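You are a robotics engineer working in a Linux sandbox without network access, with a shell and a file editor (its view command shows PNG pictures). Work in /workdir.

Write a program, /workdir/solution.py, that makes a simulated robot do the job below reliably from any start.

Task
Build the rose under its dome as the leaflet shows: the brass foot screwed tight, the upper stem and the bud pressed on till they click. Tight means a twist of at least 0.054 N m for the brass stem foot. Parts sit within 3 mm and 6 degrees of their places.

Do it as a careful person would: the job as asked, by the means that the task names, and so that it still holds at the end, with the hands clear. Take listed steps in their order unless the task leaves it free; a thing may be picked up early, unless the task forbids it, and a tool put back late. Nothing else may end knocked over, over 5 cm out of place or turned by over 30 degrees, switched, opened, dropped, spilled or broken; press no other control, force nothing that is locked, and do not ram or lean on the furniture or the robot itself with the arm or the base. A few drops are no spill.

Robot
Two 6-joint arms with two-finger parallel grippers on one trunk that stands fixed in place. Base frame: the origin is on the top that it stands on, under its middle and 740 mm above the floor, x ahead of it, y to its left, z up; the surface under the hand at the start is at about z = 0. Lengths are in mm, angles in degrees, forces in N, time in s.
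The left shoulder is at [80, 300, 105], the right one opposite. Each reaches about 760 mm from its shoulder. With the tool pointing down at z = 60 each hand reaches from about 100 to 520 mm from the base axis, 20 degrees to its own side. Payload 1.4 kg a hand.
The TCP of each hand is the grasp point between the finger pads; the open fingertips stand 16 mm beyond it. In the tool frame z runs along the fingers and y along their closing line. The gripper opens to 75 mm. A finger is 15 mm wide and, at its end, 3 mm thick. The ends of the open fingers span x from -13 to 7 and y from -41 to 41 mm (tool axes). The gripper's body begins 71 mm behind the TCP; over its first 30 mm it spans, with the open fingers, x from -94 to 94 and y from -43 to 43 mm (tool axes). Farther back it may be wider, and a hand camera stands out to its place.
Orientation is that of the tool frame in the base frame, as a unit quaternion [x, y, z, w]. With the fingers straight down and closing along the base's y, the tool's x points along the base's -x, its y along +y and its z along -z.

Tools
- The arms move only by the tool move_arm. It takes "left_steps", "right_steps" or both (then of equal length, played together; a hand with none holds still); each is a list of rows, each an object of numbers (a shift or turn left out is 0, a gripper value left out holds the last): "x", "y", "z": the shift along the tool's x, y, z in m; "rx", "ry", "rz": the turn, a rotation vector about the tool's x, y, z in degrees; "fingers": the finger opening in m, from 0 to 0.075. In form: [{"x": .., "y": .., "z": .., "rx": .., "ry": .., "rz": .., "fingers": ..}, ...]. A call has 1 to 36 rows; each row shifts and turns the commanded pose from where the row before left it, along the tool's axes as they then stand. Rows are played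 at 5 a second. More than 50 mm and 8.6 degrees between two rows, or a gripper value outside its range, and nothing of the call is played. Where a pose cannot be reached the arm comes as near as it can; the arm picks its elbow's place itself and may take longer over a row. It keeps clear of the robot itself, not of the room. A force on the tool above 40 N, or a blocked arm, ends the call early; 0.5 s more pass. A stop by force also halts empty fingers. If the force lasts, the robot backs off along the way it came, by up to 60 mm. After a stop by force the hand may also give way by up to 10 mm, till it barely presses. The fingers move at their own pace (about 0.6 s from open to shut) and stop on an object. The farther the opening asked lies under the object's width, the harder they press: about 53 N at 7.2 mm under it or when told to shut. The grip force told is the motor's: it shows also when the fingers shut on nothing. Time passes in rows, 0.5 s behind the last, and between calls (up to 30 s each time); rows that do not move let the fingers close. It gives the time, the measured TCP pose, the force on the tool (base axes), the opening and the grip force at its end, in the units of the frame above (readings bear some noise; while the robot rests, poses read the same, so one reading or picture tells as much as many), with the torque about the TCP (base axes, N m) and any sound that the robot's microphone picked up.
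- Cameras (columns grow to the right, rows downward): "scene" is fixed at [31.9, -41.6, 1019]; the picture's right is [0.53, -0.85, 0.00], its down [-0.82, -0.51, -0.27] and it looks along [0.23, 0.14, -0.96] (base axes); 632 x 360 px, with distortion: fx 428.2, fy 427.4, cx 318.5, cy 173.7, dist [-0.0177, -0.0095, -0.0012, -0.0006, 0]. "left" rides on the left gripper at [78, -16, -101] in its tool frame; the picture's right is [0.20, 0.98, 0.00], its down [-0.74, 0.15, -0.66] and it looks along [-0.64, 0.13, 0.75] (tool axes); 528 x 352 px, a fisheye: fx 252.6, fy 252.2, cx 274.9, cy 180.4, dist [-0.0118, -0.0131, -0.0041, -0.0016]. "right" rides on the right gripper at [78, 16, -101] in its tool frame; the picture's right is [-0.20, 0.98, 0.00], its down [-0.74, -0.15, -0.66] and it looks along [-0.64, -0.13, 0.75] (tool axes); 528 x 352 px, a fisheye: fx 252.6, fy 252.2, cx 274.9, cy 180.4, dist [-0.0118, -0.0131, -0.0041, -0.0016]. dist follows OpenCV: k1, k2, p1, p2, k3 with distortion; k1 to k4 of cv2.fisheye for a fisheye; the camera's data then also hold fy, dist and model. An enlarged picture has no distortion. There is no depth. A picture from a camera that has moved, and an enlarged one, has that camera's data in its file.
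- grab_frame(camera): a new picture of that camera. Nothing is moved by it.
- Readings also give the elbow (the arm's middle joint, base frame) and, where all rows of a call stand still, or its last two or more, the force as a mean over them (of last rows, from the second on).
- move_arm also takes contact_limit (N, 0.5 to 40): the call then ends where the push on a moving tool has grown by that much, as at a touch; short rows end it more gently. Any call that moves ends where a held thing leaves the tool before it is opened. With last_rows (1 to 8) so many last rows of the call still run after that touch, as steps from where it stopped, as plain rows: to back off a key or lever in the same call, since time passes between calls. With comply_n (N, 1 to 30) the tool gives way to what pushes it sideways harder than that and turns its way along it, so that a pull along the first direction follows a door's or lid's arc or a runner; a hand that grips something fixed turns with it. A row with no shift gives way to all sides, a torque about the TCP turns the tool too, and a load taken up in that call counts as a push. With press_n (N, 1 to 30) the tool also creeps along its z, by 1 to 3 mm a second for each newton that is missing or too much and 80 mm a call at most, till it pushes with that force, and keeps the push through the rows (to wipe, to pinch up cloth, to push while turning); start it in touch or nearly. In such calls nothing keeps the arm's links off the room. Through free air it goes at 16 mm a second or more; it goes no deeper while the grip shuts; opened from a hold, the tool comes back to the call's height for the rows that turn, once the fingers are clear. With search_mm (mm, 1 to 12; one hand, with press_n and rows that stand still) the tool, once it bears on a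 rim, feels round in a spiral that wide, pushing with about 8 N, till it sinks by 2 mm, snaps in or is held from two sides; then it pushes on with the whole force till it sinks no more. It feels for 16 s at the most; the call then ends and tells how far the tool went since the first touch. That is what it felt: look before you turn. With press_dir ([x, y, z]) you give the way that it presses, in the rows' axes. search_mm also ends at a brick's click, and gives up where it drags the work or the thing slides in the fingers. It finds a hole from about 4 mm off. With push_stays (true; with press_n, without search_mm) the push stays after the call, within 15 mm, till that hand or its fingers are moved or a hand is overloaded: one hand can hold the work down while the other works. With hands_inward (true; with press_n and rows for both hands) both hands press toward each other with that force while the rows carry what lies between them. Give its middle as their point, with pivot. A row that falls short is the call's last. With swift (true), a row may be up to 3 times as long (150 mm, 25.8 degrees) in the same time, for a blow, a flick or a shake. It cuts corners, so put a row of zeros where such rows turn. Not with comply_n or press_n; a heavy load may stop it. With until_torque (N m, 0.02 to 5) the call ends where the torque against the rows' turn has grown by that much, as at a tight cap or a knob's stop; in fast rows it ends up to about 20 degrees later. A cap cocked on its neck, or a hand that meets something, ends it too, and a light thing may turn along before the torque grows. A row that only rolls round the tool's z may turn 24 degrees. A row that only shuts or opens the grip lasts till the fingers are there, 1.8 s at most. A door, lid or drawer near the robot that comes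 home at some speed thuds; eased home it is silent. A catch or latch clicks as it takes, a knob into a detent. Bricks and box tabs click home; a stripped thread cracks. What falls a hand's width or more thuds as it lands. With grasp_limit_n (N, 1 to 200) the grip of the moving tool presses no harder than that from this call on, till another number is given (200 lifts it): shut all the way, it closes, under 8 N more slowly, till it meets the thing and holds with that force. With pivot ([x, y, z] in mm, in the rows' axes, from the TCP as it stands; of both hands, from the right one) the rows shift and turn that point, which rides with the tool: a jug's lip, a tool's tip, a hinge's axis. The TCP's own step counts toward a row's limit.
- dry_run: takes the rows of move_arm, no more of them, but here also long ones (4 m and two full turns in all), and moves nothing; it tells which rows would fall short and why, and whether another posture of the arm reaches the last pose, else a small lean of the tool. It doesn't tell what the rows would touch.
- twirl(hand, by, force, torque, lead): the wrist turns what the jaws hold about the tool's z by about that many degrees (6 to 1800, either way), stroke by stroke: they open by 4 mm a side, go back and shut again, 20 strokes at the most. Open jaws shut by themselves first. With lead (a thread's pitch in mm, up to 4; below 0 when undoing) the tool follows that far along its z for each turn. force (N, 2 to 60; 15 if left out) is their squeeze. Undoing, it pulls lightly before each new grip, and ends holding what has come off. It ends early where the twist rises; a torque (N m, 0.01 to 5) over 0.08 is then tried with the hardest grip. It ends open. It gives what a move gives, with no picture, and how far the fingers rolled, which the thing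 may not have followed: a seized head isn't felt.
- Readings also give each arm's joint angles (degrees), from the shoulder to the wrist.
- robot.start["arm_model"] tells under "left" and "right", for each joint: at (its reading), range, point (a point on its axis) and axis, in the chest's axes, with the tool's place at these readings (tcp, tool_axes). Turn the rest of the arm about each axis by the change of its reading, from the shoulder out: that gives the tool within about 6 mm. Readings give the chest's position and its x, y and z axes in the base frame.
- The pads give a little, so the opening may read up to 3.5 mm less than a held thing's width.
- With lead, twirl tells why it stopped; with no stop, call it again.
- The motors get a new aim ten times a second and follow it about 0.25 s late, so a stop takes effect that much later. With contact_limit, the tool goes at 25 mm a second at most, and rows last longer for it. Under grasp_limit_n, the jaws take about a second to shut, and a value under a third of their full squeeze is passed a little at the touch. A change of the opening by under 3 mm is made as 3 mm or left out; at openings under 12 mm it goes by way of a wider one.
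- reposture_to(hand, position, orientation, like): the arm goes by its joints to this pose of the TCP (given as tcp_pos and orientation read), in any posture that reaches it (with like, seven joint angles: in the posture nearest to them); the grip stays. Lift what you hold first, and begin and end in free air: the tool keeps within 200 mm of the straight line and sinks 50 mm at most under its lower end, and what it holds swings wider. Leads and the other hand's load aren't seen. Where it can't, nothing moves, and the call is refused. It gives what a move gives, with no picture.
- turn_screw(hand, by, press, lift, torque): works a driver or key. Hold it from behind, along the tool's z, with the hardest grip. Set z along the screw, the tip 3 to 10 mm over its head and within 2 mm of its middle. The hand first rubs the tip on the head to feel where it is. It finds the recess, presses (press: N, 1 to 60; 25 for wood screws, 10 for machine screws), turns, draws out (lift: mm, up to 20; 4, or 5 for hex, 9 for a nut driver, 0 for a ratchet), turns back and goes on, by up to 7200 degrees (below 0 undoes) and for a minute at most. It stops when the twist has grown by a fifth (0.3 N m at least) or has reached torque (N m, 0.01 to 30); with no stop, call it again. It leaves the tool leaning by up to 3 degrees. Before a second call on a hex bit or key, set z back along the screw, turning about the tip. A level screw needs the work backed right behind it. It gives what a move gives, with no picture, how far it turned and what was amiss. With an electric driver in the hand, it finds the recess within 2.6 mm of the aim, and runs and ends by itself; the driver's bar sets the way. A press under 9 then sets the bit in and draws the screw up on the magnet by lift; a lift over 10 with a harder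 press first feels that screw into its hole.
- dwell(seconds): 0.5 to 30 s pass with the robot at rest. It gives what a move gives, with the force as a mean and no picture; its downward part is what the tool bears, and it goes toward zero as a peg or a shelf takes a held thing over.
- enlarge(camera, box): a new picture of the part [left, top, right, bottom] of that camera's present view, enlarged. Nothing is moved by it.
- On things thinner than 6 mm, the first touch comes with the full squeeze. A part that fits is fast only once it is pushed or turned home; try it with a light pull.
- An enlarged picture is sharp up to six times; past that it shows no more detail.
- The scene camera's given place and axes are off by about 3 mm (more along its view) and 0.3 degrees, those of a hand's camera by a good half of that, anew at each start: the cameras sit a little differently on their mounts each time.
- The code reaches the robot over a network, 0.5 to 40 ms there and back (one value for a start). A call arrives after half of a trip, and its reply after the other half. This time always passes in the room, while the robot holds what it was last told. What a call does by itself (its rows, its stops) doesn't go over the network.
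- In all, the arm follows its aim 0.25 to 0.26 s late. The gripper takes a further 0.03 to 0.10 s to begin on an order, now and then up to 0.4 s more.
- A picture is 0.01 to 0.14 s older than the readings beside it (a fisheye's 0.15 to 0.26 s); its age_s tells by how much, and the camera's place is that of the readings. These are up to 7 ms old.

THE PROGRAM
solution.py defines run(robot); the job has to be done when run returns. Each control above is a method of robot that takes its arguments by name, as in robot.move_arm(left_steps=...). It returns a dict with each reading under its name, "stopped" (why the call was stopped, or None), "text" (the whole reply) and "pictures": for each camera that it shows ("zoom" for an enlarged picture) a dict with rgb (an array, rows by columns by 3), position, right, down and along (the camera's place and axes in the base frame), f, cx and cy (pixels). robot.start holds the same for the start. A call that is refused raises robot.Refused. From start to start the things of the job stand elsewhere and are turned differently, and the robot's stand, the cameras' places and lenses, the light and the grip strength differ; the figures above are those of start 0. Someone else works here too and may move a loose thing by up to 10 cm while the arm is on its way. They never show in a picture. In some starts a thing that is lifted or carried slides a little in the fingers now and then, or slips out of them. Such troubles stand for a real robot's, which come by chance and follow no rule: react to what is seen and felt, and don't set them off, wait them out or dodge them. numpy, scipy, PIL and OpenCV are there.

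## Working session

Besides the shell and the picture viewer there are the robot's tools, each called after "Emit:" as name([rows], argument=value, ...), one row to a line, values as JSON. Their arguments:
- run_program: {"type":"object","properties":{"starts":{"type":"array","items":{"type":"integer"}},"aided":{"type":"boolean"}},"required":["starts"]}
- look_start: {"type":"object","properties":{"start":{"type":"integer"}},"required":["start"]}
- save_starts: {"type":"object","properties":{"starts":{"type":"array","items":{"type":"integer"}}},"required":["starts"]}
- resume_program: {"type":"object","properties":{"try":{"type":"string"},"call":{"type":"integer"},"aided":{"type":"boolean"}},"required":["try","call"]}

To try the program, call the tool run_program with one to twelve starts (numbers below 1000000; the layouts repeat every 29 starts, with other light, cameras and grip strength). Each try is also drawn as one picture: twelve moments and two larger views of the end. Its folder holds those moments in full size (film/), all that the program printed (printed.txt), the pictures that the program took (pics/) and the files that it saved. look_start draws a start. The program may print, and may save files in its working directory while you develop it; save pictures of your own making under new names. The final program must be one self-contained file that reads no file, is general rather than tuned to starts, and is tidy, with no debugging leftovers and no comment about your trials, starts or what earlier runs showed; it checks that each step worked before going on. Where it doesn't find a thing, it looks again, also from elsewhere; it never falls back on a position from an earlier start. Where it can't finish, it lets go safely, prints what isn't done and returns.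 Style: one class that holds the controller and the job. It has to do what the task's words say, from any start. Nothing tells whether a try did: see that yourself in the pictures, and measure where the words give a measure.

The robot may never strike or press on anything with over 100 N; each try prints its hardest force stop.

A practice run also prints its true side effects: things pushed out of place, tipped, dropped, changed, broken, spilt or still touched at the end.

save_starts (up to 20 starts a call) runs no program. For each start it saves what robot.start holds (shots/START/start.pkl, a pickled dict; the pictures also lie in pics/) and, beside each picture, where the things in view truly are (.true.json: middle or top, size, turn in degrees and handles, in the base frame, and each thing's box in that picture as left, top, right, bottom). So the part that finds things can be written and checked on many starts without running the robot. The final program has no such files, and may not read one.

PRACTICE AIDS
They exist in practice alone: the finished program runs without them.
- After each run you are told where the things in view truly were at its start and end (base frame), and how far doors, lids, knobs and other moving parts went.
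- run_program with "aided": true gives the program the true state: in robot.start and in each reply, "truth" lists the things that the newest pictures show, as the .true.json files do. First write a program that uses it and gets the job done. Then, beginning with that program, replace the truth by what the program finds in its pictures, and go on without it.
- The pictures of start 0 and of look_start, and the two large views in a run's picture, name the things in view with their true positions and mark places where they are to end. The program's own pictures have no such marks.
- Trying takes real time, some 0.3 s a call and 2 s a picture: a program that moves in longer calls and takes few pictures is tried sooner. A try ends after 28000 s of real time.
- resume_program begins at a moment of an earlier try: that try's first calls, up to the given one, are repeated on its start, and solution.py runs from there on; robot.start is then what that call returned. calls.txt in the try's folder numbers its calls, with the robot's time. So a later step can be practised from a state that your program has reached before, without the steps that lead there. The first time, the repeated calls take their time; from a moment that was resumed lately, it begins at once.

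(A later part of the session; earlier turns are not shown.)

View /workdir/tmp/a.png

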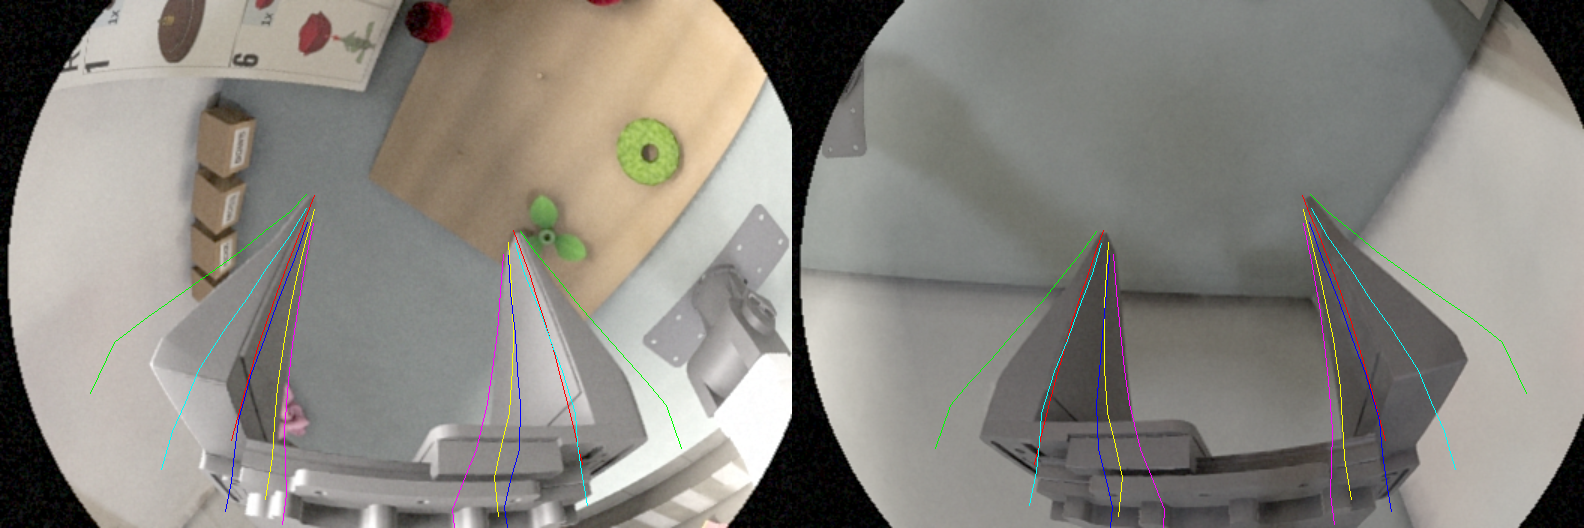

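```bash
cd /workdir && ls && cat src/a_geometry.py
```

```text
base.py
exp.py
fit.py
mont.py
pics
runs
see.py
shots
solution.py
src
start0
t1.py
t2.py
t3.py
tmp
views.py
vis.py
"""Builds the rose under its dome with two soft arms, guided by their hand cameras.

Lengths are in mm, angles in degrees, forces in N; poses are 4 x 4 matrices in the base frame.
The arms calibrate themselves on the plinth. Every part is modelled as a solid of revolution
whose outline is fitted to enlarged pictures, on the table and again in the hand.
"""
import cv2
import numpy as np
from scipy.optimize import least_squares
from scipy.spatial.transform import Rotation

HANDS = ('left', 'right')
SIDE = {'left': -1, 'right': 1}
UP = np.array([0., 0., 1.])

# The arm: joint ranges, and how each joint gives way.
LOWER = np.array([-148, -88, 2, -88, 2, -118.])
UPPER = np.array([173, 118, 175, 88, 178, 118.])
FRICTION = np.array([0.35, 0.8, 1.1, 1.45, 0.85, 0.75])
BACKLASH = np.array([0.19, 0.06, 0.06, 0.11, 0.1, 0.])
STIFFNESS = np.array([80., 80., 80., 10., 10., 10.])
WRIST_TO_TCP = np.array([44., 0., 166.3])
TOOL_AT_ZERO = np.array([[0., 0., 1.], [0., 1., 0.], [-1., 0., 0.]])

# A finger, slice by slice from its tip: z, x of its back, x of its front, thickness.
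FINGER = np.array([(16, -5, 7, 3), (4, -14, 7, 6), (-9, -24, 7, 11), (-20, -33, 7, 15), (-30, -42, 7, 20),
                   (-43, -58, 7, 27), (-51, -77, 7, 32), (-60, -94, 7, 37), (-75, -94, 7, 37)], float)


def unit(v):
    v = np.asarray(v, float)
    return v / (np.linalg.norm(v, axis=-1, keepdims=True) + 1e-12)


def norm(v):
    return np.linalg.norm(v, axis=-1)


def turn(axis, angle):
    """Rotation matrices about the x, y or z axis (0, 1, 2)."""
    a = np.radians(angle)
    i, j = (axis + 1) % 3, (axis + 2) % 3
    R = np.zeros(np.shape(a) + (3, 3))
    R[..., axis, axis] = 1
    R[..., i, i] = R[..., j, j] = np.cos(a)
    R[..., j, i] = np.sin(a)
    R[..., i, j] = -np.sin(a)
    return R


def rotation(vector):
    return Rotation.from_rotvec(vector, degrees=True).as_matrix()


def rotvec(R):
    return Rotation.from_matrix(R).as_rotvec(degrees=True)


def angle_between(a, b):
    return np.degrees(np.arccos(np.clip((unit(a) * unit(b)).sum(-1), -1, 1)))


def swing(a, b):
    """The smallest rotation that takes direction a to direction b."""
    return rotation(unit(np.cross(a, b)) * angle_between(a, b))


def pose(R=None, p=(0, 0, 0)):
    R, p = np.eye(3) if R is None else np.asarray(R), np.asarray(p, float)
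    T = np.zeros(np.broadcast_shapes(R.shape[:-2], p.shape[:-1]) + (4, 4))
    T[..., :3, :3], T[..., :3, 3], T[..., 3, 3] = R, p, 1
    return T


def axis_pose(axis, p):
    """A pose at p whose z lies along the axis."""
    z = unit(axis)
    x = unit(np.cross([0, 1, 0] if abs(z[1]) < 0.9 else [1, 0, 0], z))
    return pose(np.c_[x, np.cross(z, x), z], p)


def inverse(T):
    return np.linalg.inv(T)


def apply(T, points):
    return np.asarray(points, float) @ np.swapaxes(T[..., :3, :3], -1, -2) + (
        T[..., None, :3, 3] if np.ndim(points) > 1 else T[..., :3, 3])


def shifted(T, by):
    return pose(None, by) @ T


def grid(*values):
    """All combinations of the values, one flat array for each."""
    return [g.ravel() for g in np.meshgrid(*[np.asarray(v, float) for v in values], indexing='ij')]


def arm_base(hand):
    return np.array([60., -300. * SIDE[hand], 105.])


def chain(hand, q):
    """Tool pose for joint angles q, with shoulder, elbow, forearm end, wrist and wrist motor."""
    q, side = np.moveaxis(np.asarray(q, float), -1, 0), SIDE[hand]
    R = turn(2, side * q[0])
    shoulder = arm_base(hand) + R @ [20., 0, 0]
    R = R @ turn(1, q[1])
    elbow = shoulder + R @ [0, 0, 264.]
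    R = R @ turn(1, q[2] - 90)
    forearm = elbow + R @ [245., 0, 60]
    R = R @ turn(1, q[3])
    wrist = forearm + R @ [74.1, 0, 0]
    motor = wrist + R @ [0, 0, 62.]
    R = R @ turn(2, -side * (q[4] - 90)) @ turn(0, side * q[5]) @ TOOL_AT_ZERO
    return pose(R, wrist + R @ WRIST_TO_TCP), (shoulder, elbow, forearm, wrist, motor)


def forward(hand, q):
    return chain(hand, q)[0]


def solve_joints(hand, T):
    """Joint angles for tool poses; NaN where the arm is too short."""
    side, R = SIDE[hand], T[..., :3, :3]
    w = T[..., :3, 3] - R @ WRIST_TO_TCP - arm_base(hand)
    heading = np.degrees(np.arctan2(w[..., 1], w[..., 0]))
    M = turn(2, -heading) @ R @ TOOL_AT_ZERO.T
    yaw = np.degrees(np.arcsin(np.clip(M[..., 1, 0], -1, 1)))
    pitch = np.arctan2(-M[..., 2, 0], M[..., 0, 0])
    pitch = np.where(pitch < -2.1, pitch + 2 * np.pi, pitch)
    roll = np.degrees(np.arctan2(-M[..., 1, 2], M[..., 1, 1]))
    u = np.hypot(w[..., 0], w[..., 1]) - 20 - 74.1 * np.cos(pitch)
    v = w[..., 2] + 74.1 * np.sin(pitch)
    length = np.hypot(245, 60)
    c = (u * u + v * v - 264 ** 2 - length ** 2) / (2 * 264 * length)
    bend = np.arccos(np.where(abs(c) < 0.98, c, np.nan))
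    lift = np.degrees(np.arctan2(u, v) - np.arctan2(length * np.sin(bend), 264 + length * c))
    elbow = np.degrees(bend + np.arctan2(60, 245))
    wrist = np.degrees(pitch) - (lift + elbow - 90)
    return np.stack([side * heading, lift, elbow, wrist, 90 - side * yaw, side * roll], -1)


def jacobian(hand, q):
    """Shift (mm) and turn (degrees) of the tool for one degree of each joint."""
    T, U = forward(hand, q), forward(hand, q + 0.01 * np.eye(6))
    return np.c_[U[:, :3, 3] - T[:3, 3], rotvec(U[:, :3, :3] @ T[:3, :3].T)].T / 0.01


def weight_torques(hand, q):
    """Roughly what the arm's own weight puts on shoulder, elbow and wrist (N m)."""
    T, (shoulder, elbow, forearm, wrist, _) = chain(hand, q)
    out = unit((shoulder - arm_base(hand)))
    masses = [(1.4, (shoulder + elbow) / 2), (1., (elbow + forearm) / 2), (1.4, wrist + 35 * T[..., :3, 2])]
    return np.stack([sum(m * ((p - joint) * out).sum(-1) for m, p in masses[k:]) * 0.00981
                     for k, joint in enumerate((shoulder, elbow, forearm))], -1)


def finger_points(opening):
    """Points on both fingers in the tool frame: [finger, slice, point, xyz]."""
    z, back, front, thick = FINGER.T
    xs = [(front, 0), (front, 1), ((front + back) / 2, 0), ((front + back) / 2, 1), (back, 0), (back, 0.7)]
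    return np.array([np.stack([np.c_[x, s * (opening / 2 + k * thick), z] for x, k in xs], 1) for s in (-1, 1)])


def arm_spheres(hand, q, opening):
    """Centres and radii of spheres that cover the hand and the arm, and how many are the hand's."""
    T, (shoulder, elbow, forearm, wrist, motor) = chain(hand, q)
    fingers = finger_points(opening).reshape(-1, 3)
    body = [(x, y, -82, 14) for x in (-82, -44, -6) for y in (-36, 0, 36)]
    body += [(-44, 0, -115, 32), (-44, 0, -145, 32), (15, 0, -118, 9), (40, 8 * SIDE[hand], -116, 9),
             (62, 12 * SIDE[hand], -114, 9), (86, 17 * SIDE[hand], -110, 21)]
    local = np.r_[np.c_[fingers, np.zeros(len(fingers))], body]
    links = [(wrist, 36), (motor, 40), (forearm, 42)]
    links += [(forearm + (elbow - forearm) * t, 45) for t in (0.2, 0.4, 0.6, 0.8, 1)]
    links += [(elbow + (shoulder - elbow) * t, 42) for t in (0.2, 0.4, 0.6, 0.8, 1)]
    centres = np.concatenate([apply(T, local[:, :3]), np.stack([p for p, _ in links], -2)], -2)
    return centres, np.r_[local[:, 3], [r for _, r in links]], len(local)
```

```bash
cd /workdir && cat base.py && cat see.py
```

```text
import numpy as np, pickle, time, os
from scipy.spatial.transform import Rotation as Rot
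np.set_printoptions(precision=2, suppress=True, linewidth=200)
def T_(R, p):
    T = np.eye(4); T[:3,:3] = R; T[:3,3] = p; return T
def rv(v): return Rot.from_rotvec(np.radians(v)).as_matrix()
def lg(R): return np.degrees(Rot.from_matrix(R).as_rotvec())
DOWN = np.diag([-1.,1,-1])
def orient(yaw=0, pitch=0, roll=0):
    # pitch>0: fingers swing forward (away from camera side)
    return rv([0,0,yaw]) @ rv([0,-pitch,0]) @ DOWN @ rv([0,0,roll])
class Dev:
    def __init__(s, robot):
        s.r = robot; s.last = dict(robot.start); s.log = []
        s.cmd = {h: s.pose(h) for h in ('left','right')}
    def pose(s, h):
        return T_(Rot.from_quat(s.last[h+'_orientation']).as_matrix(), s.last[h+'_tcp_pos'])
    def call(s, name, **k):
        r = getattr(s.r, name)(**k)
        s.last.update(r)
        s.log.append((name, k, {a:b for a,b in r.items() if a!='pictures'}, {c:{a:b for a,b in p.items() if a!='rgb'} for c,p in r.get('pictures',{}).items()}, {h:s.cmd[h].copy() for h in s.cmd}))
        return r
    def rows(s, A, B, mm=40, deg=7, n=None):
        d = np.linalg.norm(B[:3,3]-A[:3,3]); w = lg(A[:3,:3].T@B[:3,:3])
        n = n or int(max(1, np.ceil(d/mm), np.ceil(np.linalg.norm(w)/deg)))
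        out=[]
        for i in range(n):
            R = A[:3,:3]@rv(w*i/n); t = R.T@(B[:3,3]-A[:3,3])/n/1000
            out.append(dict(x=t[0],y=t[1],z=t[2],rx=w[0]/n,ry=w[1]/n,rz=w[2]/n))
        return [{a:float(b) for a,b in r.items()} for r in out]
    def go(s, h, B, mm=40, deg=7, **k):
        rows = s.rows(s.cmd[h], B, mm, deg); s.cmd[h] = B.copy()
        while rows:
            r = s.call('move_arm', **{h+'_steps': rows[:36]}, **k); rows = rows[36:]
        return r
    def err(s, h, B=None):
        B = s.cmd[h] if B is None else B; P = s.pose(h)
        return P[:3,3]-B[:3,3], lg(P[:3,:3]@B[:3,:3].T)
    def save(s): pickle.dump((dict((a,b) for a,b in s.r.start.items() if a!='pictures'), s.log), open('log.pkl','wb'))
SG = {'left': -1, 'right': 1}
R0 = np.array([[0,0,1.],[0,1,0],[-1,0,0]])
LO = np.array([-148,-88,2,-88,2,-118.]); HI = np.array([173,118,175,88,178,118.])
def Rx(a): c,s=np.cos(np.radians(a)),np.sin(np.radians(a)); return np.array([[1,0,0],[0,c,-s],[0,s,c]])
def Ry(a): c,s=np.cos(np.radians(a)),np.sin(np.radians(a)); return np.array([[c,0,s],[0,1,0],[-s,0,c]])
def Rz(a): c,s=np.cos(np.radians(a)),np.sin(np.radians(a)); return np.array([[c,-s,0],[s,c,0],[0,0,1]])
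def fk(h, q, pts=False):
    sg = SG[h]; R = Rz(sg*q[0]); p1 = np.array([60,-300.*sg,105])+R@[20,0,0]
    R = R@Ry(q[1]); p2 = p1+R@[0,0,264]
    R = R@Ry(q[2]-90); p3 = p2+R@[245,0,60]
    R = R@Ry(q[3]); p4 = p3+R@[74.1,0,0]
    R = R@Rz(-sg*(q[4]-90))@Rx(sg*q[5])@R0
    T = T_(R, p4+R@[44,0,166.3])
    return (T,[p1,p2,p3,p4]) if pts else T
def ik(h, T):
    sg = SG[h]; R = T[:3,:3]; w = T[:3,3]-R@[44,0,166.3]-[60,-300*sg,105]
    a1 = np.degrees(np.arctan2(w[1],w[0])); M = Rz(-a1)@R@R0.T
    a5 = np.degrees(np.arcsin(np.clip(M[1,0],-1,1))); ph = np.degrees(np.arctan2(-M[2,0],M[0,0]))
    if ph < -120: ph += 360
    a6 = np.degrees(np.arctan2(-M[1,2],M[1,1]))
    u = np.hypot(w[0],w[1])-20-74.1*np.cos(np.radians(ph)); v = w[2]+74.1*np.sin(np.radians(ph))
    L = np.hypot(245,60); c = (u*u+v*v-264**2-L*L)/(2*264*L)
    if abs(c) > 1: return None
    e = np.arccos(c); q2 = np.degrees(np.arctan2(u,v)-np.arctan2(L*np.sin(e),264+L*c))
    q3 = np.degrees(e+np.arctan2(60,245))
    return np.array([sg*a1,q2,q3,ph-(q2+q3-90),90-sg*a5,sg*a6])
def margin(h,T):
    q = ik(h,T)
    return -99 if q is None else min((q-LO).min(),(HI-q).min())
def j6(r,h): a=r[h+'_joint angles']; return np.array(a[:2]+a[3:])
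def cam_in_tool(h):
    s = -SG[h]
    along = np.array([-0.64,0.13*s,0.755]); right = np.array([0.2*s,0.98,0]); along/=np.linalg.norm(along)
    right -= along*(along@right); right/=np.linalg.norm(right)
    return T_(np.c_[right,np.cross(along,right),along],[77.7,-16.2*s,-100.2])
def look_pose(h, pos, target, prefer=None):
    a = np.array(target,float)-pos; a/=np.linalg.norm(a); best=None
    r = np.cross(a,[0.01,0.02,1.]); r/=np.linalg.norm(r); C = np.c_[r,np.cross(a,r),a]
    for roll in range(0,360,5):
        T = T_(C@Rz(roll),pos)@np.linalg.inv(cam_in_tool(h)); m = margin(h,T)
        sc = min(m,12)+T[2,3]*0.01 if prefer is None else min(m,5)*100+prefer(T)
        if best is None or sc>best[0]: best=(sc,m,T)
    return best[2] if best[1]>1 else None
def goj(s, h, B, mm=35, deg=6, **k):
    qa, qb = ik(h, s.cmd[h]), ik(h, B); n = 1
    while True:
        P = [fk(h, qa+(qb-qa)*i/n) for i in range(n+1)]; P[0]=s.cmd[h]
        if all(np.linalg.norm(a[:3,3]-b[:3,3])<mm and np.linalg.norm(lg(a[:3,:3].T@b[:3,:3]))<deg for a,b in zip(P,P[1:])): break
        n += 1
    rows = [s.rows(a,b,n=1)[0] for a,b in zip(P,P[1:])]+[{}]; s.cmd[h]=P[-1]
    while rows:
        r = s.call('move_arm', **{h+'_steps': rows[:36]}, **k); rows = rows[36:]
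        if r['stopped'] or 'reach' in r['text']: print('!!', r['stopped'], [l for l in r['text'].split('\n') if 'reach' in l])
    return r
Dev.goj = goj
def fproj(h, T, P):
    C = T@cam_in_tool(h); X = (np.atleast_2d(P)-C[:3,3])@C[:3,:3]
    r=np.hypot(X[:,0],X[:,1])+1e-9; th=np.arctan2(r,X[:,2]); s=th*(1-0.0118*th**2-0.0131*th**4)/r
    return np.c_[274.9+252.6*X[:,0]*s,180.4+252.2*X[:,1]*s], np.linalg.norm(X,axis=1)
HANDPTS = np.array([[x,y,16] for x in (-13,7) for y in (-41,41)]+[[x,y,z] for x in (-94,0) for y in (-50,50) for z in (-71,-130)]+[[x,y,z] for x in (65,94) for y in (-30,30) for z in (-85,-120)]+[[-45,y,-45] for y in (-65,65)],float)
def lowest(T): return (HANDPTS@T[:3,:3].T+T[:3,3])[:,2].min()
def zoom(s, h, P, size):
    uv, D = fproj(h, s.pose(h), P); w = max(44, 252*size/D[0]/2*1.5); u,v = uv[0]
    u = np.clip(u,w,528-w); v = np.clip(v,w/1.5,352-w/1.5)
    return s.call('enlarge', camera=h, box=[int(u-w),int(v-w/1.5),int(u+w),int(v+w/1.5)])
Dev.zoom = zoom
def view_pose(h, pos, target, zmin=25, up=18):
    # target is put `up` degrees above the picture centre
    a = np.array(target,float)-pos; a/=np.linalg.norm(a); best=None
    r = np.cross(a,[0.01,0.02,1.]); r/=np.linalg.norm(r); C = np.c_[r,np.cross(a,r),a]
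    for roll in range(0,360,5):
        T = T_(C@Rz(roll)@Rx(-up),pos)@np.linalg.inv(cam_in_tool(h)); m = margin(h,T)
        sc = min(m,8)+min(lowest(T)-zmin,0)*3+0.01*lowest(T)
        if best is None or sc>best[0]: best=(sc,m,T)
    return best[2] if best[1]>1 and lowest(best[2])>zmin else None
def jac(h,q):
    T=fk(h,q); J=np.zeros((6,6))
    for j in range(6):
        d=np.zeros(6); d[j]=.01; U=fk(h,q+d); J[:3,j]=(U[:3,3]-T[:3,3])/.01; J[3:,j]=lg(U[:3,:3]@T[:3,:3].T)/.01
    return J   # mm/deg, deg/deg
def torques(h,r):
    J=jac(h,j6(r,h)); return J[:3].T@np.array(r[h+'_ft_force'])*57.296/1000+J[3:].T@np.array(r[h+'_moment'])
DB = np.array([0.45,0.8,1.1,1.55,0.85,0.7])
def qread(s,h): return ik(h,s.pose(h))
def play(s,h,Q,fingers=None,**k):
    P=[s.cmd[h]]+[fk(h,q) for q in Q]; rows=[]
    for a,b in zip(P,P[1:]): rows+=s.rows(a,b,45,8)
    if fingers is not None: rows[0]['fingers']=fingers/1000
    s.cmd[h]=P[-1]
    while rows:
        r = s.call('move_arm', **{h+'_steps': rows[:36]}, **k); rows = rows[36:]
        if r['stopped'] or 'reach' in r['text']: print('!!', r['stopped'], [l for l in r['text'].split('\n') if 'reach' in l]); break
    return r
def ff(s,h,B,mm=30,deg=5,straight=False,hold=1,**k):
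    A=s.pose(h); qa,qb=ik(h,A),ik(h,B); w=lg(A[:3,:3].T@B[:3,:3]); n=int(max(np.linalg.norm(A[:3,3]-B[:3,3])/mm,np.linalg.norm(w)/deg))+1
    Q=[ik(h,T_(A[:3,:3]@rv(w*t),A[:3,3]+t*(B[:3,3]-A[:3,3]))) if straight else qa+(qb-qa)*t for t in np.linspace(0,1,n+1)]
    sl=np.clip(ik(h,s.cmd[h])-qa,-DB,DB); U=[]
    for a,b in zip(Q,Q[1:]):
        sl=np.where(abs(b-a)>0.03,np.sign(b-a)*DB,sl); U.append(b+sl)
    return s.play(h,U+[U[-1]]*hold,**k)
def trim(s,h,B,gain=1.0,rev=0.75):
    q=qread(s,h); e=ik(h,B)-q; sl=ik(h,s.cmd[h])-q
    sg=np.sign(e); new=np.where(abs(e)<np.array([.03,.03,.03,.06,.08,.15]),sl,sg*np.maximum(sg*sl,rev*DB)+gain*e)
    return s.play(h,[q+new]*2)
Dev.play=play; Dev.ff=ff; Dev.trim=trim
exec(open('/workdir/fit.py').read())
def pin(c,X):
    return np.c_[c['cx']+c['f']*X[:,0]/X[:,2], c['cy']+c['f']*X[:,1]/X[:,2]]
def outline(c,prof,T,px=3.0):
    """T: object in camera frame. -> cam points, pixels, outward normals, silhouette flag, profile index"""
    eye=-T[:3,:3].T@T[:3,3]; P,Tn,Nn,sil,idx=contour(prof,eye,px*np.linalg.norm(eye)/c['f'])
    X=P@T[:3,:3].T+T[:3,3]; ok=X[:,2]>20; X,Tn,Nn,sil,idx=X[ok],Tn[ok],Nn[ok],sil[ok],idx[ok]
    uv=pin(c,X); t=pin(c,X+.05*Tn@T[:3,:3].T)-uv; n=np.c_[t[:,1],-t[:,0]]/(np.linalg.norm(t,axis=1)[:,None]+1e-12)
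    n*=np.where(((pin(c,X+.05*Nn@T[:3,:3].T)-uv)*n).sum(1)<0,-1,1)[:,None]
    return X,uv,n,sil,idx
def inside(uv,free):
    u=np.round(uv).astype(int); ok=(u[:,0]>2)&(u[:,0]<free.shape[1]-3)&(u[:,1]>2)&(u[:,1]<free.shape[0]-3)
    ok[ok]=free[u[ok,1],u[ok,0]]; return ok
def edge_maps(img,blur):
    gx=cv2.Sobel(img,cv2.CV_32F,1,0)/8; gy=cv2.Sobel(img,cv2.CV_32F,0,1)/8
    xx,xy,yy=[(a*b).reshape(*img.shape[:2],-1).sum(2) for a,b in ((gx,gx),(gx,gy),(gy,gy))]; tot=xx+yy; out=[]
    for a in np.arange(8)*np.pi/8:
        co,si=np.cos(a),np.sin(a); e=co*co*xx+2*co*si*xy+si*si*yy
        out.append(cv2.GaussianBlur((e/(tot+0.01))**4,(0,0),blur))
    return np.array(out,np.float32)
def coarse(c,img,prof,T,free,reach_px,scales=(.94,1,1.06),top=3):
    E=edge_maps(img,1.5); E=np.where(free,E,E.mean()); R=int(reach_px); E=np.pad(E,((0,0),(R+1,R+1),(R+1,R+1)),constant_values=E.mean()); found=[]
    mid=T[:3,:3]@[0,0,np.mean(np.array(prof)[:,1])]+T[:3,3]
    for s in scales:
        U=T_(T[:3,:3],T[:3,3]+mid*(s-1)); X,uv,n,sil,idx=outline(c,prof,U,5.); ok=inside(uv,np.ones_like(free))
        k=np.round(np.arctan2(n[:,1],n[:,0])/(np.pi/8)).astype(int)%8; S=np.zeros((R+1,R+1),np.float32)
        for (u,v),kk in zip(np.round(uv[ok]).astype(int),k[ok]): S+=E[kk,v+1:v+2*R+2:2,u+1:u+2*R+2:2]
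        S/=max(ok.sum(),1); pk=(S==cv2.dilate(S,np.ones((5,5))))
        for v,u in zip(*np.nonzero(pk)):
            found.append((S[v,u],U[:3,3]+np.array([2*u-R,2*v-R,0])*s*mid[2]/c['f']))
    found.sort(key=lambda a:-a[0]); return [T_(T[:3,:3],p) for _,p in found[:top]]
def peaks(img,uv,n,reach):
    s=np.arange(-reach-1,reach+1.01,.5); t=np.c_[-n[:,1],n[:,0]]; acc=0
    for o in (-1.5,0,1.5):
        X=((uv+o*t)[:,None]+s[None,:,None]*n[:,None]).astype(np.float32)
        acc=acc+cv2.remap(img,X[...,0],X[...,1],cv2.INTER_LINEAR,borderMode=cv2.BORDER_REPLICATE).reshape(len(uv),len(s),-1)/3
    g=np.linalg.norm(acc[:,2:]-acc[:,:-2],axis=2); a,b,d=g[:,:-2],g[:,1:-1],g[:,2:]
    return s[2:-2]+np.clip(.25*(a-d)/np.minimum(a-2*b+d,-1e-9),-.5,.5), np.where((b>=a)&(b>d),b*b/(b*b+.25**2),0)
def refine(c,img,prof,T,free,T0,sig,sched=(5,3,2,1.2,.8,.8)):
    mid=np.array([0,0,np.mean(np.array(prof)[:,1])])
    for sp in sched:
        X,uv,n,sil,idx=outline(c,prof,T); ok=inside(uv,free); X,uv,n,sil=X[ok],uv[ok],n[ok],sil[ok]
        if len(X)<12: return T,0,None
        off,w0=peaks(img,uv,n,int(2.5*sp+2)); m=T[:3,:3]@mid+T[:3,3]
        G=c['f']/X[:,2:]*np.c_[n,-(n*X[:,:2]).sum(1)/X[:,2]]; J=np.c_[G,np.cross(X-m,G)@T[:3,:2]*np.pi/180]
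        e0=np.r_[T0[:3,:3]@mid+T0[:3,3]-m, np.degrees(np.cross(T[:3,2],T0[:3,2]))@T[:3,:2]]; W0=np.diag(1/np.array([sig[0]]*3+[sig[1]]*2)**2); x=np.zeros(5)
        for it in range(5):
            p=w0*np.exp(-.5*((off-(J@x)[:,None])/sp)**2); tot=p.sum(1); tgt=(p*off).sum(1)/(tot+1e-9); w=tot/(tot+.15)*np.minimum(tot,1)/(9*max(sp,1)**2)*4
            H=J.T@(J*w[:,None])+W0; x=np.linalg.solve(H,J.T@(w*tgt)+W0@e0)
        R=T[:3,:3]@rv([x[3],x[4],0]); T=T_(R,m+x[:3]-R@mid)
    return T,p.max(1).mean(),np.linalg.inv(H)
def locate(c,prof,T0,sig=(15,4),reach=20,free=None,img=None):
    img=prep(c) if img is None else img; free=np.ones(img.shape[:2],bool) if free is None else free
    res=[refine(c,img,prof,T,free,T0,sig) for T in coarse(c,img,prof,T0,free,min(110,reach*c['f']/T0[2,3]))]
    return max(res,key=lambda r:r[1])
def mk_plinth(p):
    arc=[(63-p['ra']+p['ra']*np.cos(a),p['h1']-p['rb']+p['rb']*np.sin(a)) for a in np.radians([0,18,36,54,72,90])]
    return [(0,p['h0']),(63-p['c0'],p['h0']),(63,p['h0']+p['c1'])]+arc+[(p['r2'],p['h1']),(p['r2'],p['h2']-p['d2']),(p['r2']-p['c2'],p['h2']),(p['r3'],p['h2']),(p['r3'],p['h3']-p['c3']),(p['r3']-p['c3'],p['h3']),(p['r4'],p['h3']),(p['r4'],45-p['c4']),(p['r5'],45),(0,45)]
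PP=dict(h0=.5,c0=1.5,c1=1.5,ra=9,rb=6,h1=15.3,r2=48,h2=23,d2=2.9,c2=2.9,r3=7.4,h3=35.6,c3=.8,r4=2.8,c4=1.6,r5=1.8)
```

```bash
cd /workdir && cat fit.py vis.py mont.py t3.py; ls runs start0 start0/pics
```

```text
exec(open('/workdir/vis.py').read())
from scipy.optimize import least_squares
def frame_z(z):
    z=np.array(z,float)/np.linalg.norm(z); x=np.cross([0,1.,0] if abs(z[1])<0.9 else [1.,0,0],z); x/=np.linalg.norm(x); return np.c_[x,np.cross(z,x),z]
def contour(prof, eye, step=1.0, crease=25):
    """edge points of a solid of revolution seen from eye (object frame). returns P, tangent, outward normal, is_silhouette, index(float along profile)"""
    prof=np.asarray(prof,float); d=np.diff(prof,axis=0); L=np.hypot(*d.T); N=np.c_[d[:,1],-d[:,0]]/L[:,None]
    rho=np.hypot(eye[0],eye[1])+1e-9; a0=np.arctan2(eye[1],eye[0]); out=[]
    for i in range(len(d)):
        r,h=prof[i]; nr,nz=N[i]
        if abs(nr)>1e-6:
            c=(r-nz*(eye[2]-h)/nr)/rho
            if abs(c)<1:
                n=max(1,int(L[i]/step)); t=(np.arange(n)+.5)/n
                for s in (1,-1):
                    a=np.full(n,a0+s*np.arccos(c))
                    out.append(np.c_[r+t*d[i,0],h+t*d[i,1],a,np.tile([d[i,0]/L[i],d[i,1]/L[i],0,nr,nz,1],(n,1)),i+t])
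        if i and r>0:
            n=max(8,int(2*np.pi*r/step)); a=(np.arange(n)+.5)*2*np.pi/n
            f=[N[k,0]*(rho*np.cos(a)-r)+N[k,1]*(eye[2]-h)>0 for k in (i-1,i)]
            convex=d[i-1,0]*d[i,1]-d[i-1,1]*d[i,0]>0
            sil=(f[0]!=f[1])&convex
            keep=sil|(f[0]&f[1]&(N[i-1]@N[i]<np.cos(np.radians(crease))))
            m=N[i-1]+N[i]; m/=np.linalg.norm(m)+1e-9
            out.append(np.c_[np.tile([r,h],(n,1)),a+a0,np.tile([0,0,1,m[0],m[1]],(n,1)),sil,np.full(n,i)][keep])
    E=np.concatenate(out); c,s=np.cos(E[:,2]),np.sin(E[:,2])
    P=np.c_[E[:,0]*c,E[:,0]*s,E[:,1]]; Tn=np.c_[E[:,3]*c-E[:,5]*s,E[:,3]*s+E[:,5]*c,E[:,4]]; Nn=np.c_[E[:,6]*c,E[:,6]*s,E[:,7]]
    ray=eye-P; ray/=np.linalg.norm(ray,axis=1)[:,None]
    span=max(np.ptp(prof[:,1]),2*prof[:,0].max()); Q=P[:,None]+ray[:,None]*(span*np.linspace(0.08,1,40)**2)[None,:,None]
    qr,qh=np.hypot(Q[...,0],Q[...,1]),Q[...,2]; inside=np.zeros(qr.shape,bool)
    for i in range(len(d)):
        if abs(d[i,1])>1e-9:
            t=(qh-prof[i,1])/d[i,1]; inside^=(t>=0)&(t<1)&(qr<prof[i,0]+t*d[i,0]-0.05*np.sign(d[i,1]))
    v=~inside.any(1)
    return P[v],Tn[v],Nn[v],E[v,8]>0,E[v,9]
def draw(c,prof,T,im=None,sc=1,col=(0,255,255),step=1.0):
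    im=cv2.resize(c['rgb'],None,fx=sc,fy=sc,interpolation=cv2.INTER_CUBIC) if im is None else im
    eye=T[:3,:3].T@(c['position']-T[:3,3]); P,_,_,sil,_=contour(prof,eye,step)
    uv=(proj(c,P@T[:3,:3].T+T[:3,3])+.5)*sc-.5
    for (u,v),s in zip(uv,sil):
        if abs(u)<1e4 and abs(v)<1e4: cv2.circle(im,(int(round(u)),int(round(v))),0,col if s else (255,0,255),-1)
    return im
def find_edges(img,uv,n,reach):
    s=np.arange(-reach-1,reach+1.01,.5); t=np.c_[-n[:,1],n[:,0]]; acc=0
    for o in (-1.5,0,1.5):
        X=(uv+o*t)[:,None]+s[None,:,None]*n[:,None]
        acc=acc+cv2.remap(img,X[...,0].astype(np.float32),X[...,1].astype(np.float32),cv2.INTER_LINEAR,borderMode=cv2.BORDER_REPLICATE).reshape(len(uv),len(s),-1)/3
    g=np.linalg.norm(acc[:,2:]-acc[:,:-2],axis=2); s=s[1:-1]
    w=g*np.exp(-.5*(s/(0.7*reach))**2); w[:,1:-1]*=(g[:,1:-1]>=g[:,2:])&(g[:,1:-1]>=g[:,:-2]); k=w[:,1:-1].argmax(1)+1; i=np.arange(len(k))
    a,b,cc=g[i,k-1],g[i,k],g[i,k+1]
    return s[k]+np.clip(.25*(a-cc)/(a-2*b+cc-1e-9),-.5,.5), b*(w[i,k]>0)
def prep(c): return cv2.GaussianBlur(np.sqrt(c['rgb'].astype(np.float32)),(0,0),0.8)
def measure(c,img,prof,T,reach,step):
    eye=T[:3,:3].T@(c['position']-T[:3,3]); P,Tn,Nn,sil,idx=contour(prof,eye,step)
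    W=P@T[:3,:3].T+T[:3,3]; uv=proj(c,W); t=proj(c,W+.1*Tn@T[:3,:3].T)-uv; t/=np.linalg.norm(t,axis=1)[:,None]+1e-12; n=np.c_[t[:,1],-t[:,0]]
    H,Wd=img.shape[:2]; ok=(uv[:,0]>3)&(uv[:,0]<Wd-4)&(uv[:,1]>3)&(uv[:,1]<H-4)
    P,uv,n,idx,sil=P[ok],uv[ok],n[ok],idx[ok],sil[ok]
    off,g=find_edges(img,uv,n,reach)
    return P,uv+off[:,None]*n,n,np.clip(g/0.4,0,1)*np.where(sil,1,.6),idx
def bump(T,x): return T_(T[:3,:3]@rv([x[3],x[4],0]),T[:3,3]+x[:3])
def joint_fit(cams,Ts,mk,par,free,reaches=(12,8,5,3,2,2),steps=None,keep=None):
    par=dict(par); imgs=[prep(c) for c in cams]
    for reach in reaches:
        prof=np.array(mk(par),float); M=[measure(c,im,prof,T,reach,(steps or [1.]*9)[k]) for k,(c,im,T) in enumerate(zip(cams,imgs,Ts))]
        if keep: M=[tuple(a[keep(m[4])] for a in m) for m in M]
        fr=free if reach<=5 else []
        def res(x):
            p=dict(par); p.update({k:par[k]+x[5*len(cams)+i] for i,k in enumerate(fr)}); pr=np.array(mk(p),float); out=[]
            for k,(c,T,(P,uv,n,w,idx)) in enumerate(zip(cams,Ts,M)):
                a=np.arctan2(P[:,1],P[:,0]); ii=np.arange(len(pr)); r=np.interp(idx,ii,pr[:,0]); h=np.interp(idx,ii,pr[:,1])
                U=bump(T,x[5*k:5*k+5]); Q=np.c_[r*np.cos(a),r*np.sin(a),h]@U[:3,:3].T+U[:3,3]
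                out.append(((proj(c,Q)-uv)*n).sum(1)*w); out.append(x[5*k:5*k+5]*0.1)
            return np.concatenate(out+[x[5*len(cams):]*0.5])
        s=least_squares(res,np.zeros(5*len(cams)+len(fr)),loss='cauchy',f_scale=max(.4,reach/6),diff_step=None,x_scale=1.)
        Ts=[bump(T,s.x[5*k:5*k+5]) for k,T in enumerate(Ts)]; par.update({k:par[k]+s.x[5*len(cams)+i] for i,k in enumerate(fr)})
    print('median',np.median(abs(s.fun)),{k:round(float(v),2) for k,v in par.items()})
    return Ts,par
def ray(c,uv):
    d=camT(c)[:3,:3]@[(uv[0]-c['cx'])/c['f'],(uv[1]-c['cy'])/c['f'],1]; return d/np.linalg.norm(d)
def at_pixel(c,uv,P):
    return c['position']+ray(c,uv)*np.linalg.norm(np.array(P)-c['position'])
def crop(im,c,P,half,sc,out=520):
    u,v=(proj(c,P)[0]*sc).astype(int); h=int(half*sc*c['f']/np.linalg.norm(P-c['position']))
    im=cv2.copyMakeBorder(im,h,h,h,h,cv2.BORDER_CONSTANT); return cv2.resize(im[v:v+2*h,u:u+2*h],(out,out),interpolation=cv2.INTER_AREA)
import json, cv2, numpy as np, glob
from PIL import Image
exec(open('/workdir/base.py').read())
def load(fn):
    c=json.load(open(fn.replace('.png','.json'))); c={k:(np.array(v) if isinstance(v,list) else v) for k,v in c.items()}
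    c['rgb']=np.array(Image.open(fn).convert('RGB')); return c
def camT(c): 
    R=np.c_[c['right'],c['down'],c['along']]; u,_,v=np.linalg.svd(R); return T_(u@v,c['position'])
def proj(c,P,T=None):
    T=camT(c) if T is None else T
    X=(np.atleast_2d(P)-T[:3,3])@T[:3,:3]
    if c.get('model')=='fisheye':
        r=np.hypot(X[:,0],X[:,1])+1e-9; th=np.arctan2(r,X[:,2]); k=c['dist']
        s=th*(1+k[0]*th**2+k[1]*th**4+k[2]*th**6+k[3]*th**8)/r; x,y=X[:,0]*s,X[:,1]*s
    else:
        x,y=X[:,0]/X[:,2],X[:,1]/X[:,2]
        if 'dist' in c:
            k=c['dist']; r2=x*x+y*y; f=1+k[0]*r2+k[1]*r2**2+k[4]*r2**3
            x,y=x*f+2*k[2]*x*y+k[3]*(r2+2*x*x), y*f+k[2]*(r2+2*y*y)+2*k[3]*x*y
    return np.c_[c['cx']+c['f']*x, c['cy']+c.get('fy',c['f'])*y]
def circ(p,r,n=60): a=np.linspace(0,2*np.pi,n); return np.array(p)+r*np.c_[np.cos(a),np.sin(a),0*a]
import sys
from PIL import Image, ImageDraw
def mont(files, out, cols=2, w=None, label=True):
    ims=[Image.open(f).convert('RGB') for f in files]
    if w: ims=[i.resize((w,int(i.height*w/i.width)),Image.LANCZOS) for i in ims]
    W=max(i.width for i in ims);H=max(i.height for i in ims)
    rows=(len(ims)+cols-1)//cols
    M=Image.new('RGB',(W*cols,H*rows))
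    for k,i in enumerate(ims):
        M.paste(i,((k%cols)*W,(k//cols)*H))
        if label: ImageDraw.Draw(M).text(((k%cols)*W+3,(k//cols)*H+3),'/'.join(files[k].split('/')[-3:]).replace('pics/','').replace('.png',''),fill=(255,255,0))
    M.save(out)
if __name__=='__main__':
    mont(sys.argv[4:],sys.argv[1],int(sys.argv[2]),int(sys.argv[3]) or None)
exec(open('see.py').read())
def grav(q):
    T,p=fk('left',q,True); pts=lambda q:(lambda T,p:np.array([(p[0]+p[1])/2,(p[1]+p[2])/2,(p[2]+p[3])/2,p[3]+T[:3,2]*60]))(*fk('left',q,True))
    m=np.array([1.4,1.0,.5,.9]); z0=pts(q)[:,2]@m
    return np.array([-(pts(q+np.eye(6)[j]*.01)[:,2]@m-z0)/.01*57.3*9.81/1000 for j in range(6)])
for y in (-50,50):
    obs,M,P=pickle.load(open(f'tmp/obs{y}.pkl','rb')); G=np.array([grav(o[2]) for o in obs])
    def res(x,use,full=False):
        out=[]
        for o,g in zip(obs,G):
            q=o[2]+x[:6]+use[1]*x[12:18]*g+use[2]*x[18:24]*np.clip(o[3]/DB*2,-1,1)+use[3]*x[24:30]*np.tanh(g/.15)
            W=fk('left',q)@M@T_(rv(x[9:12]*use[0]),x[6:9]*use[0])@o[1]; out.append(np.r_[W[:3,:3]@[0,0,30]+W[:3,3]-P-[0,0,30]-x[30:33],W[:2,2]*57.3])
        out=np.array(out)
        return out if full else np.r_[(out*[1,1,1,3,3]).ravel(),x[6:9]/2,x[9:12]/.3,x[12:30],x[30:33]*2]
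    for use in ([0,0,0,0],[1,0,0,0],[1,1,0,0],[1,0,1,0],[1,1,1,1]):
        s=least_squares(res,np.zeros(33),args=(use,)); r=res(s.x,use,True); print(use,'rms',r[:26].std(0),r[26:].std(0)); 
        if sum(use) in(1,4): print('    off',s.x[:6],'mount',s.x[6:12],'sag',s.x[12:18],'bl',s.x[18:24],'gbl',s.x[24:30],s.x[30:])
runs:
002_start0
003_start0
004_start0
005_start0
006_start0
007_start4
008_start4
008_start9

start0:
pics

start0/pics:
000_left.json
000_left.png
000_right.json
000_right.png
000_scene.json
000_scene.png
```

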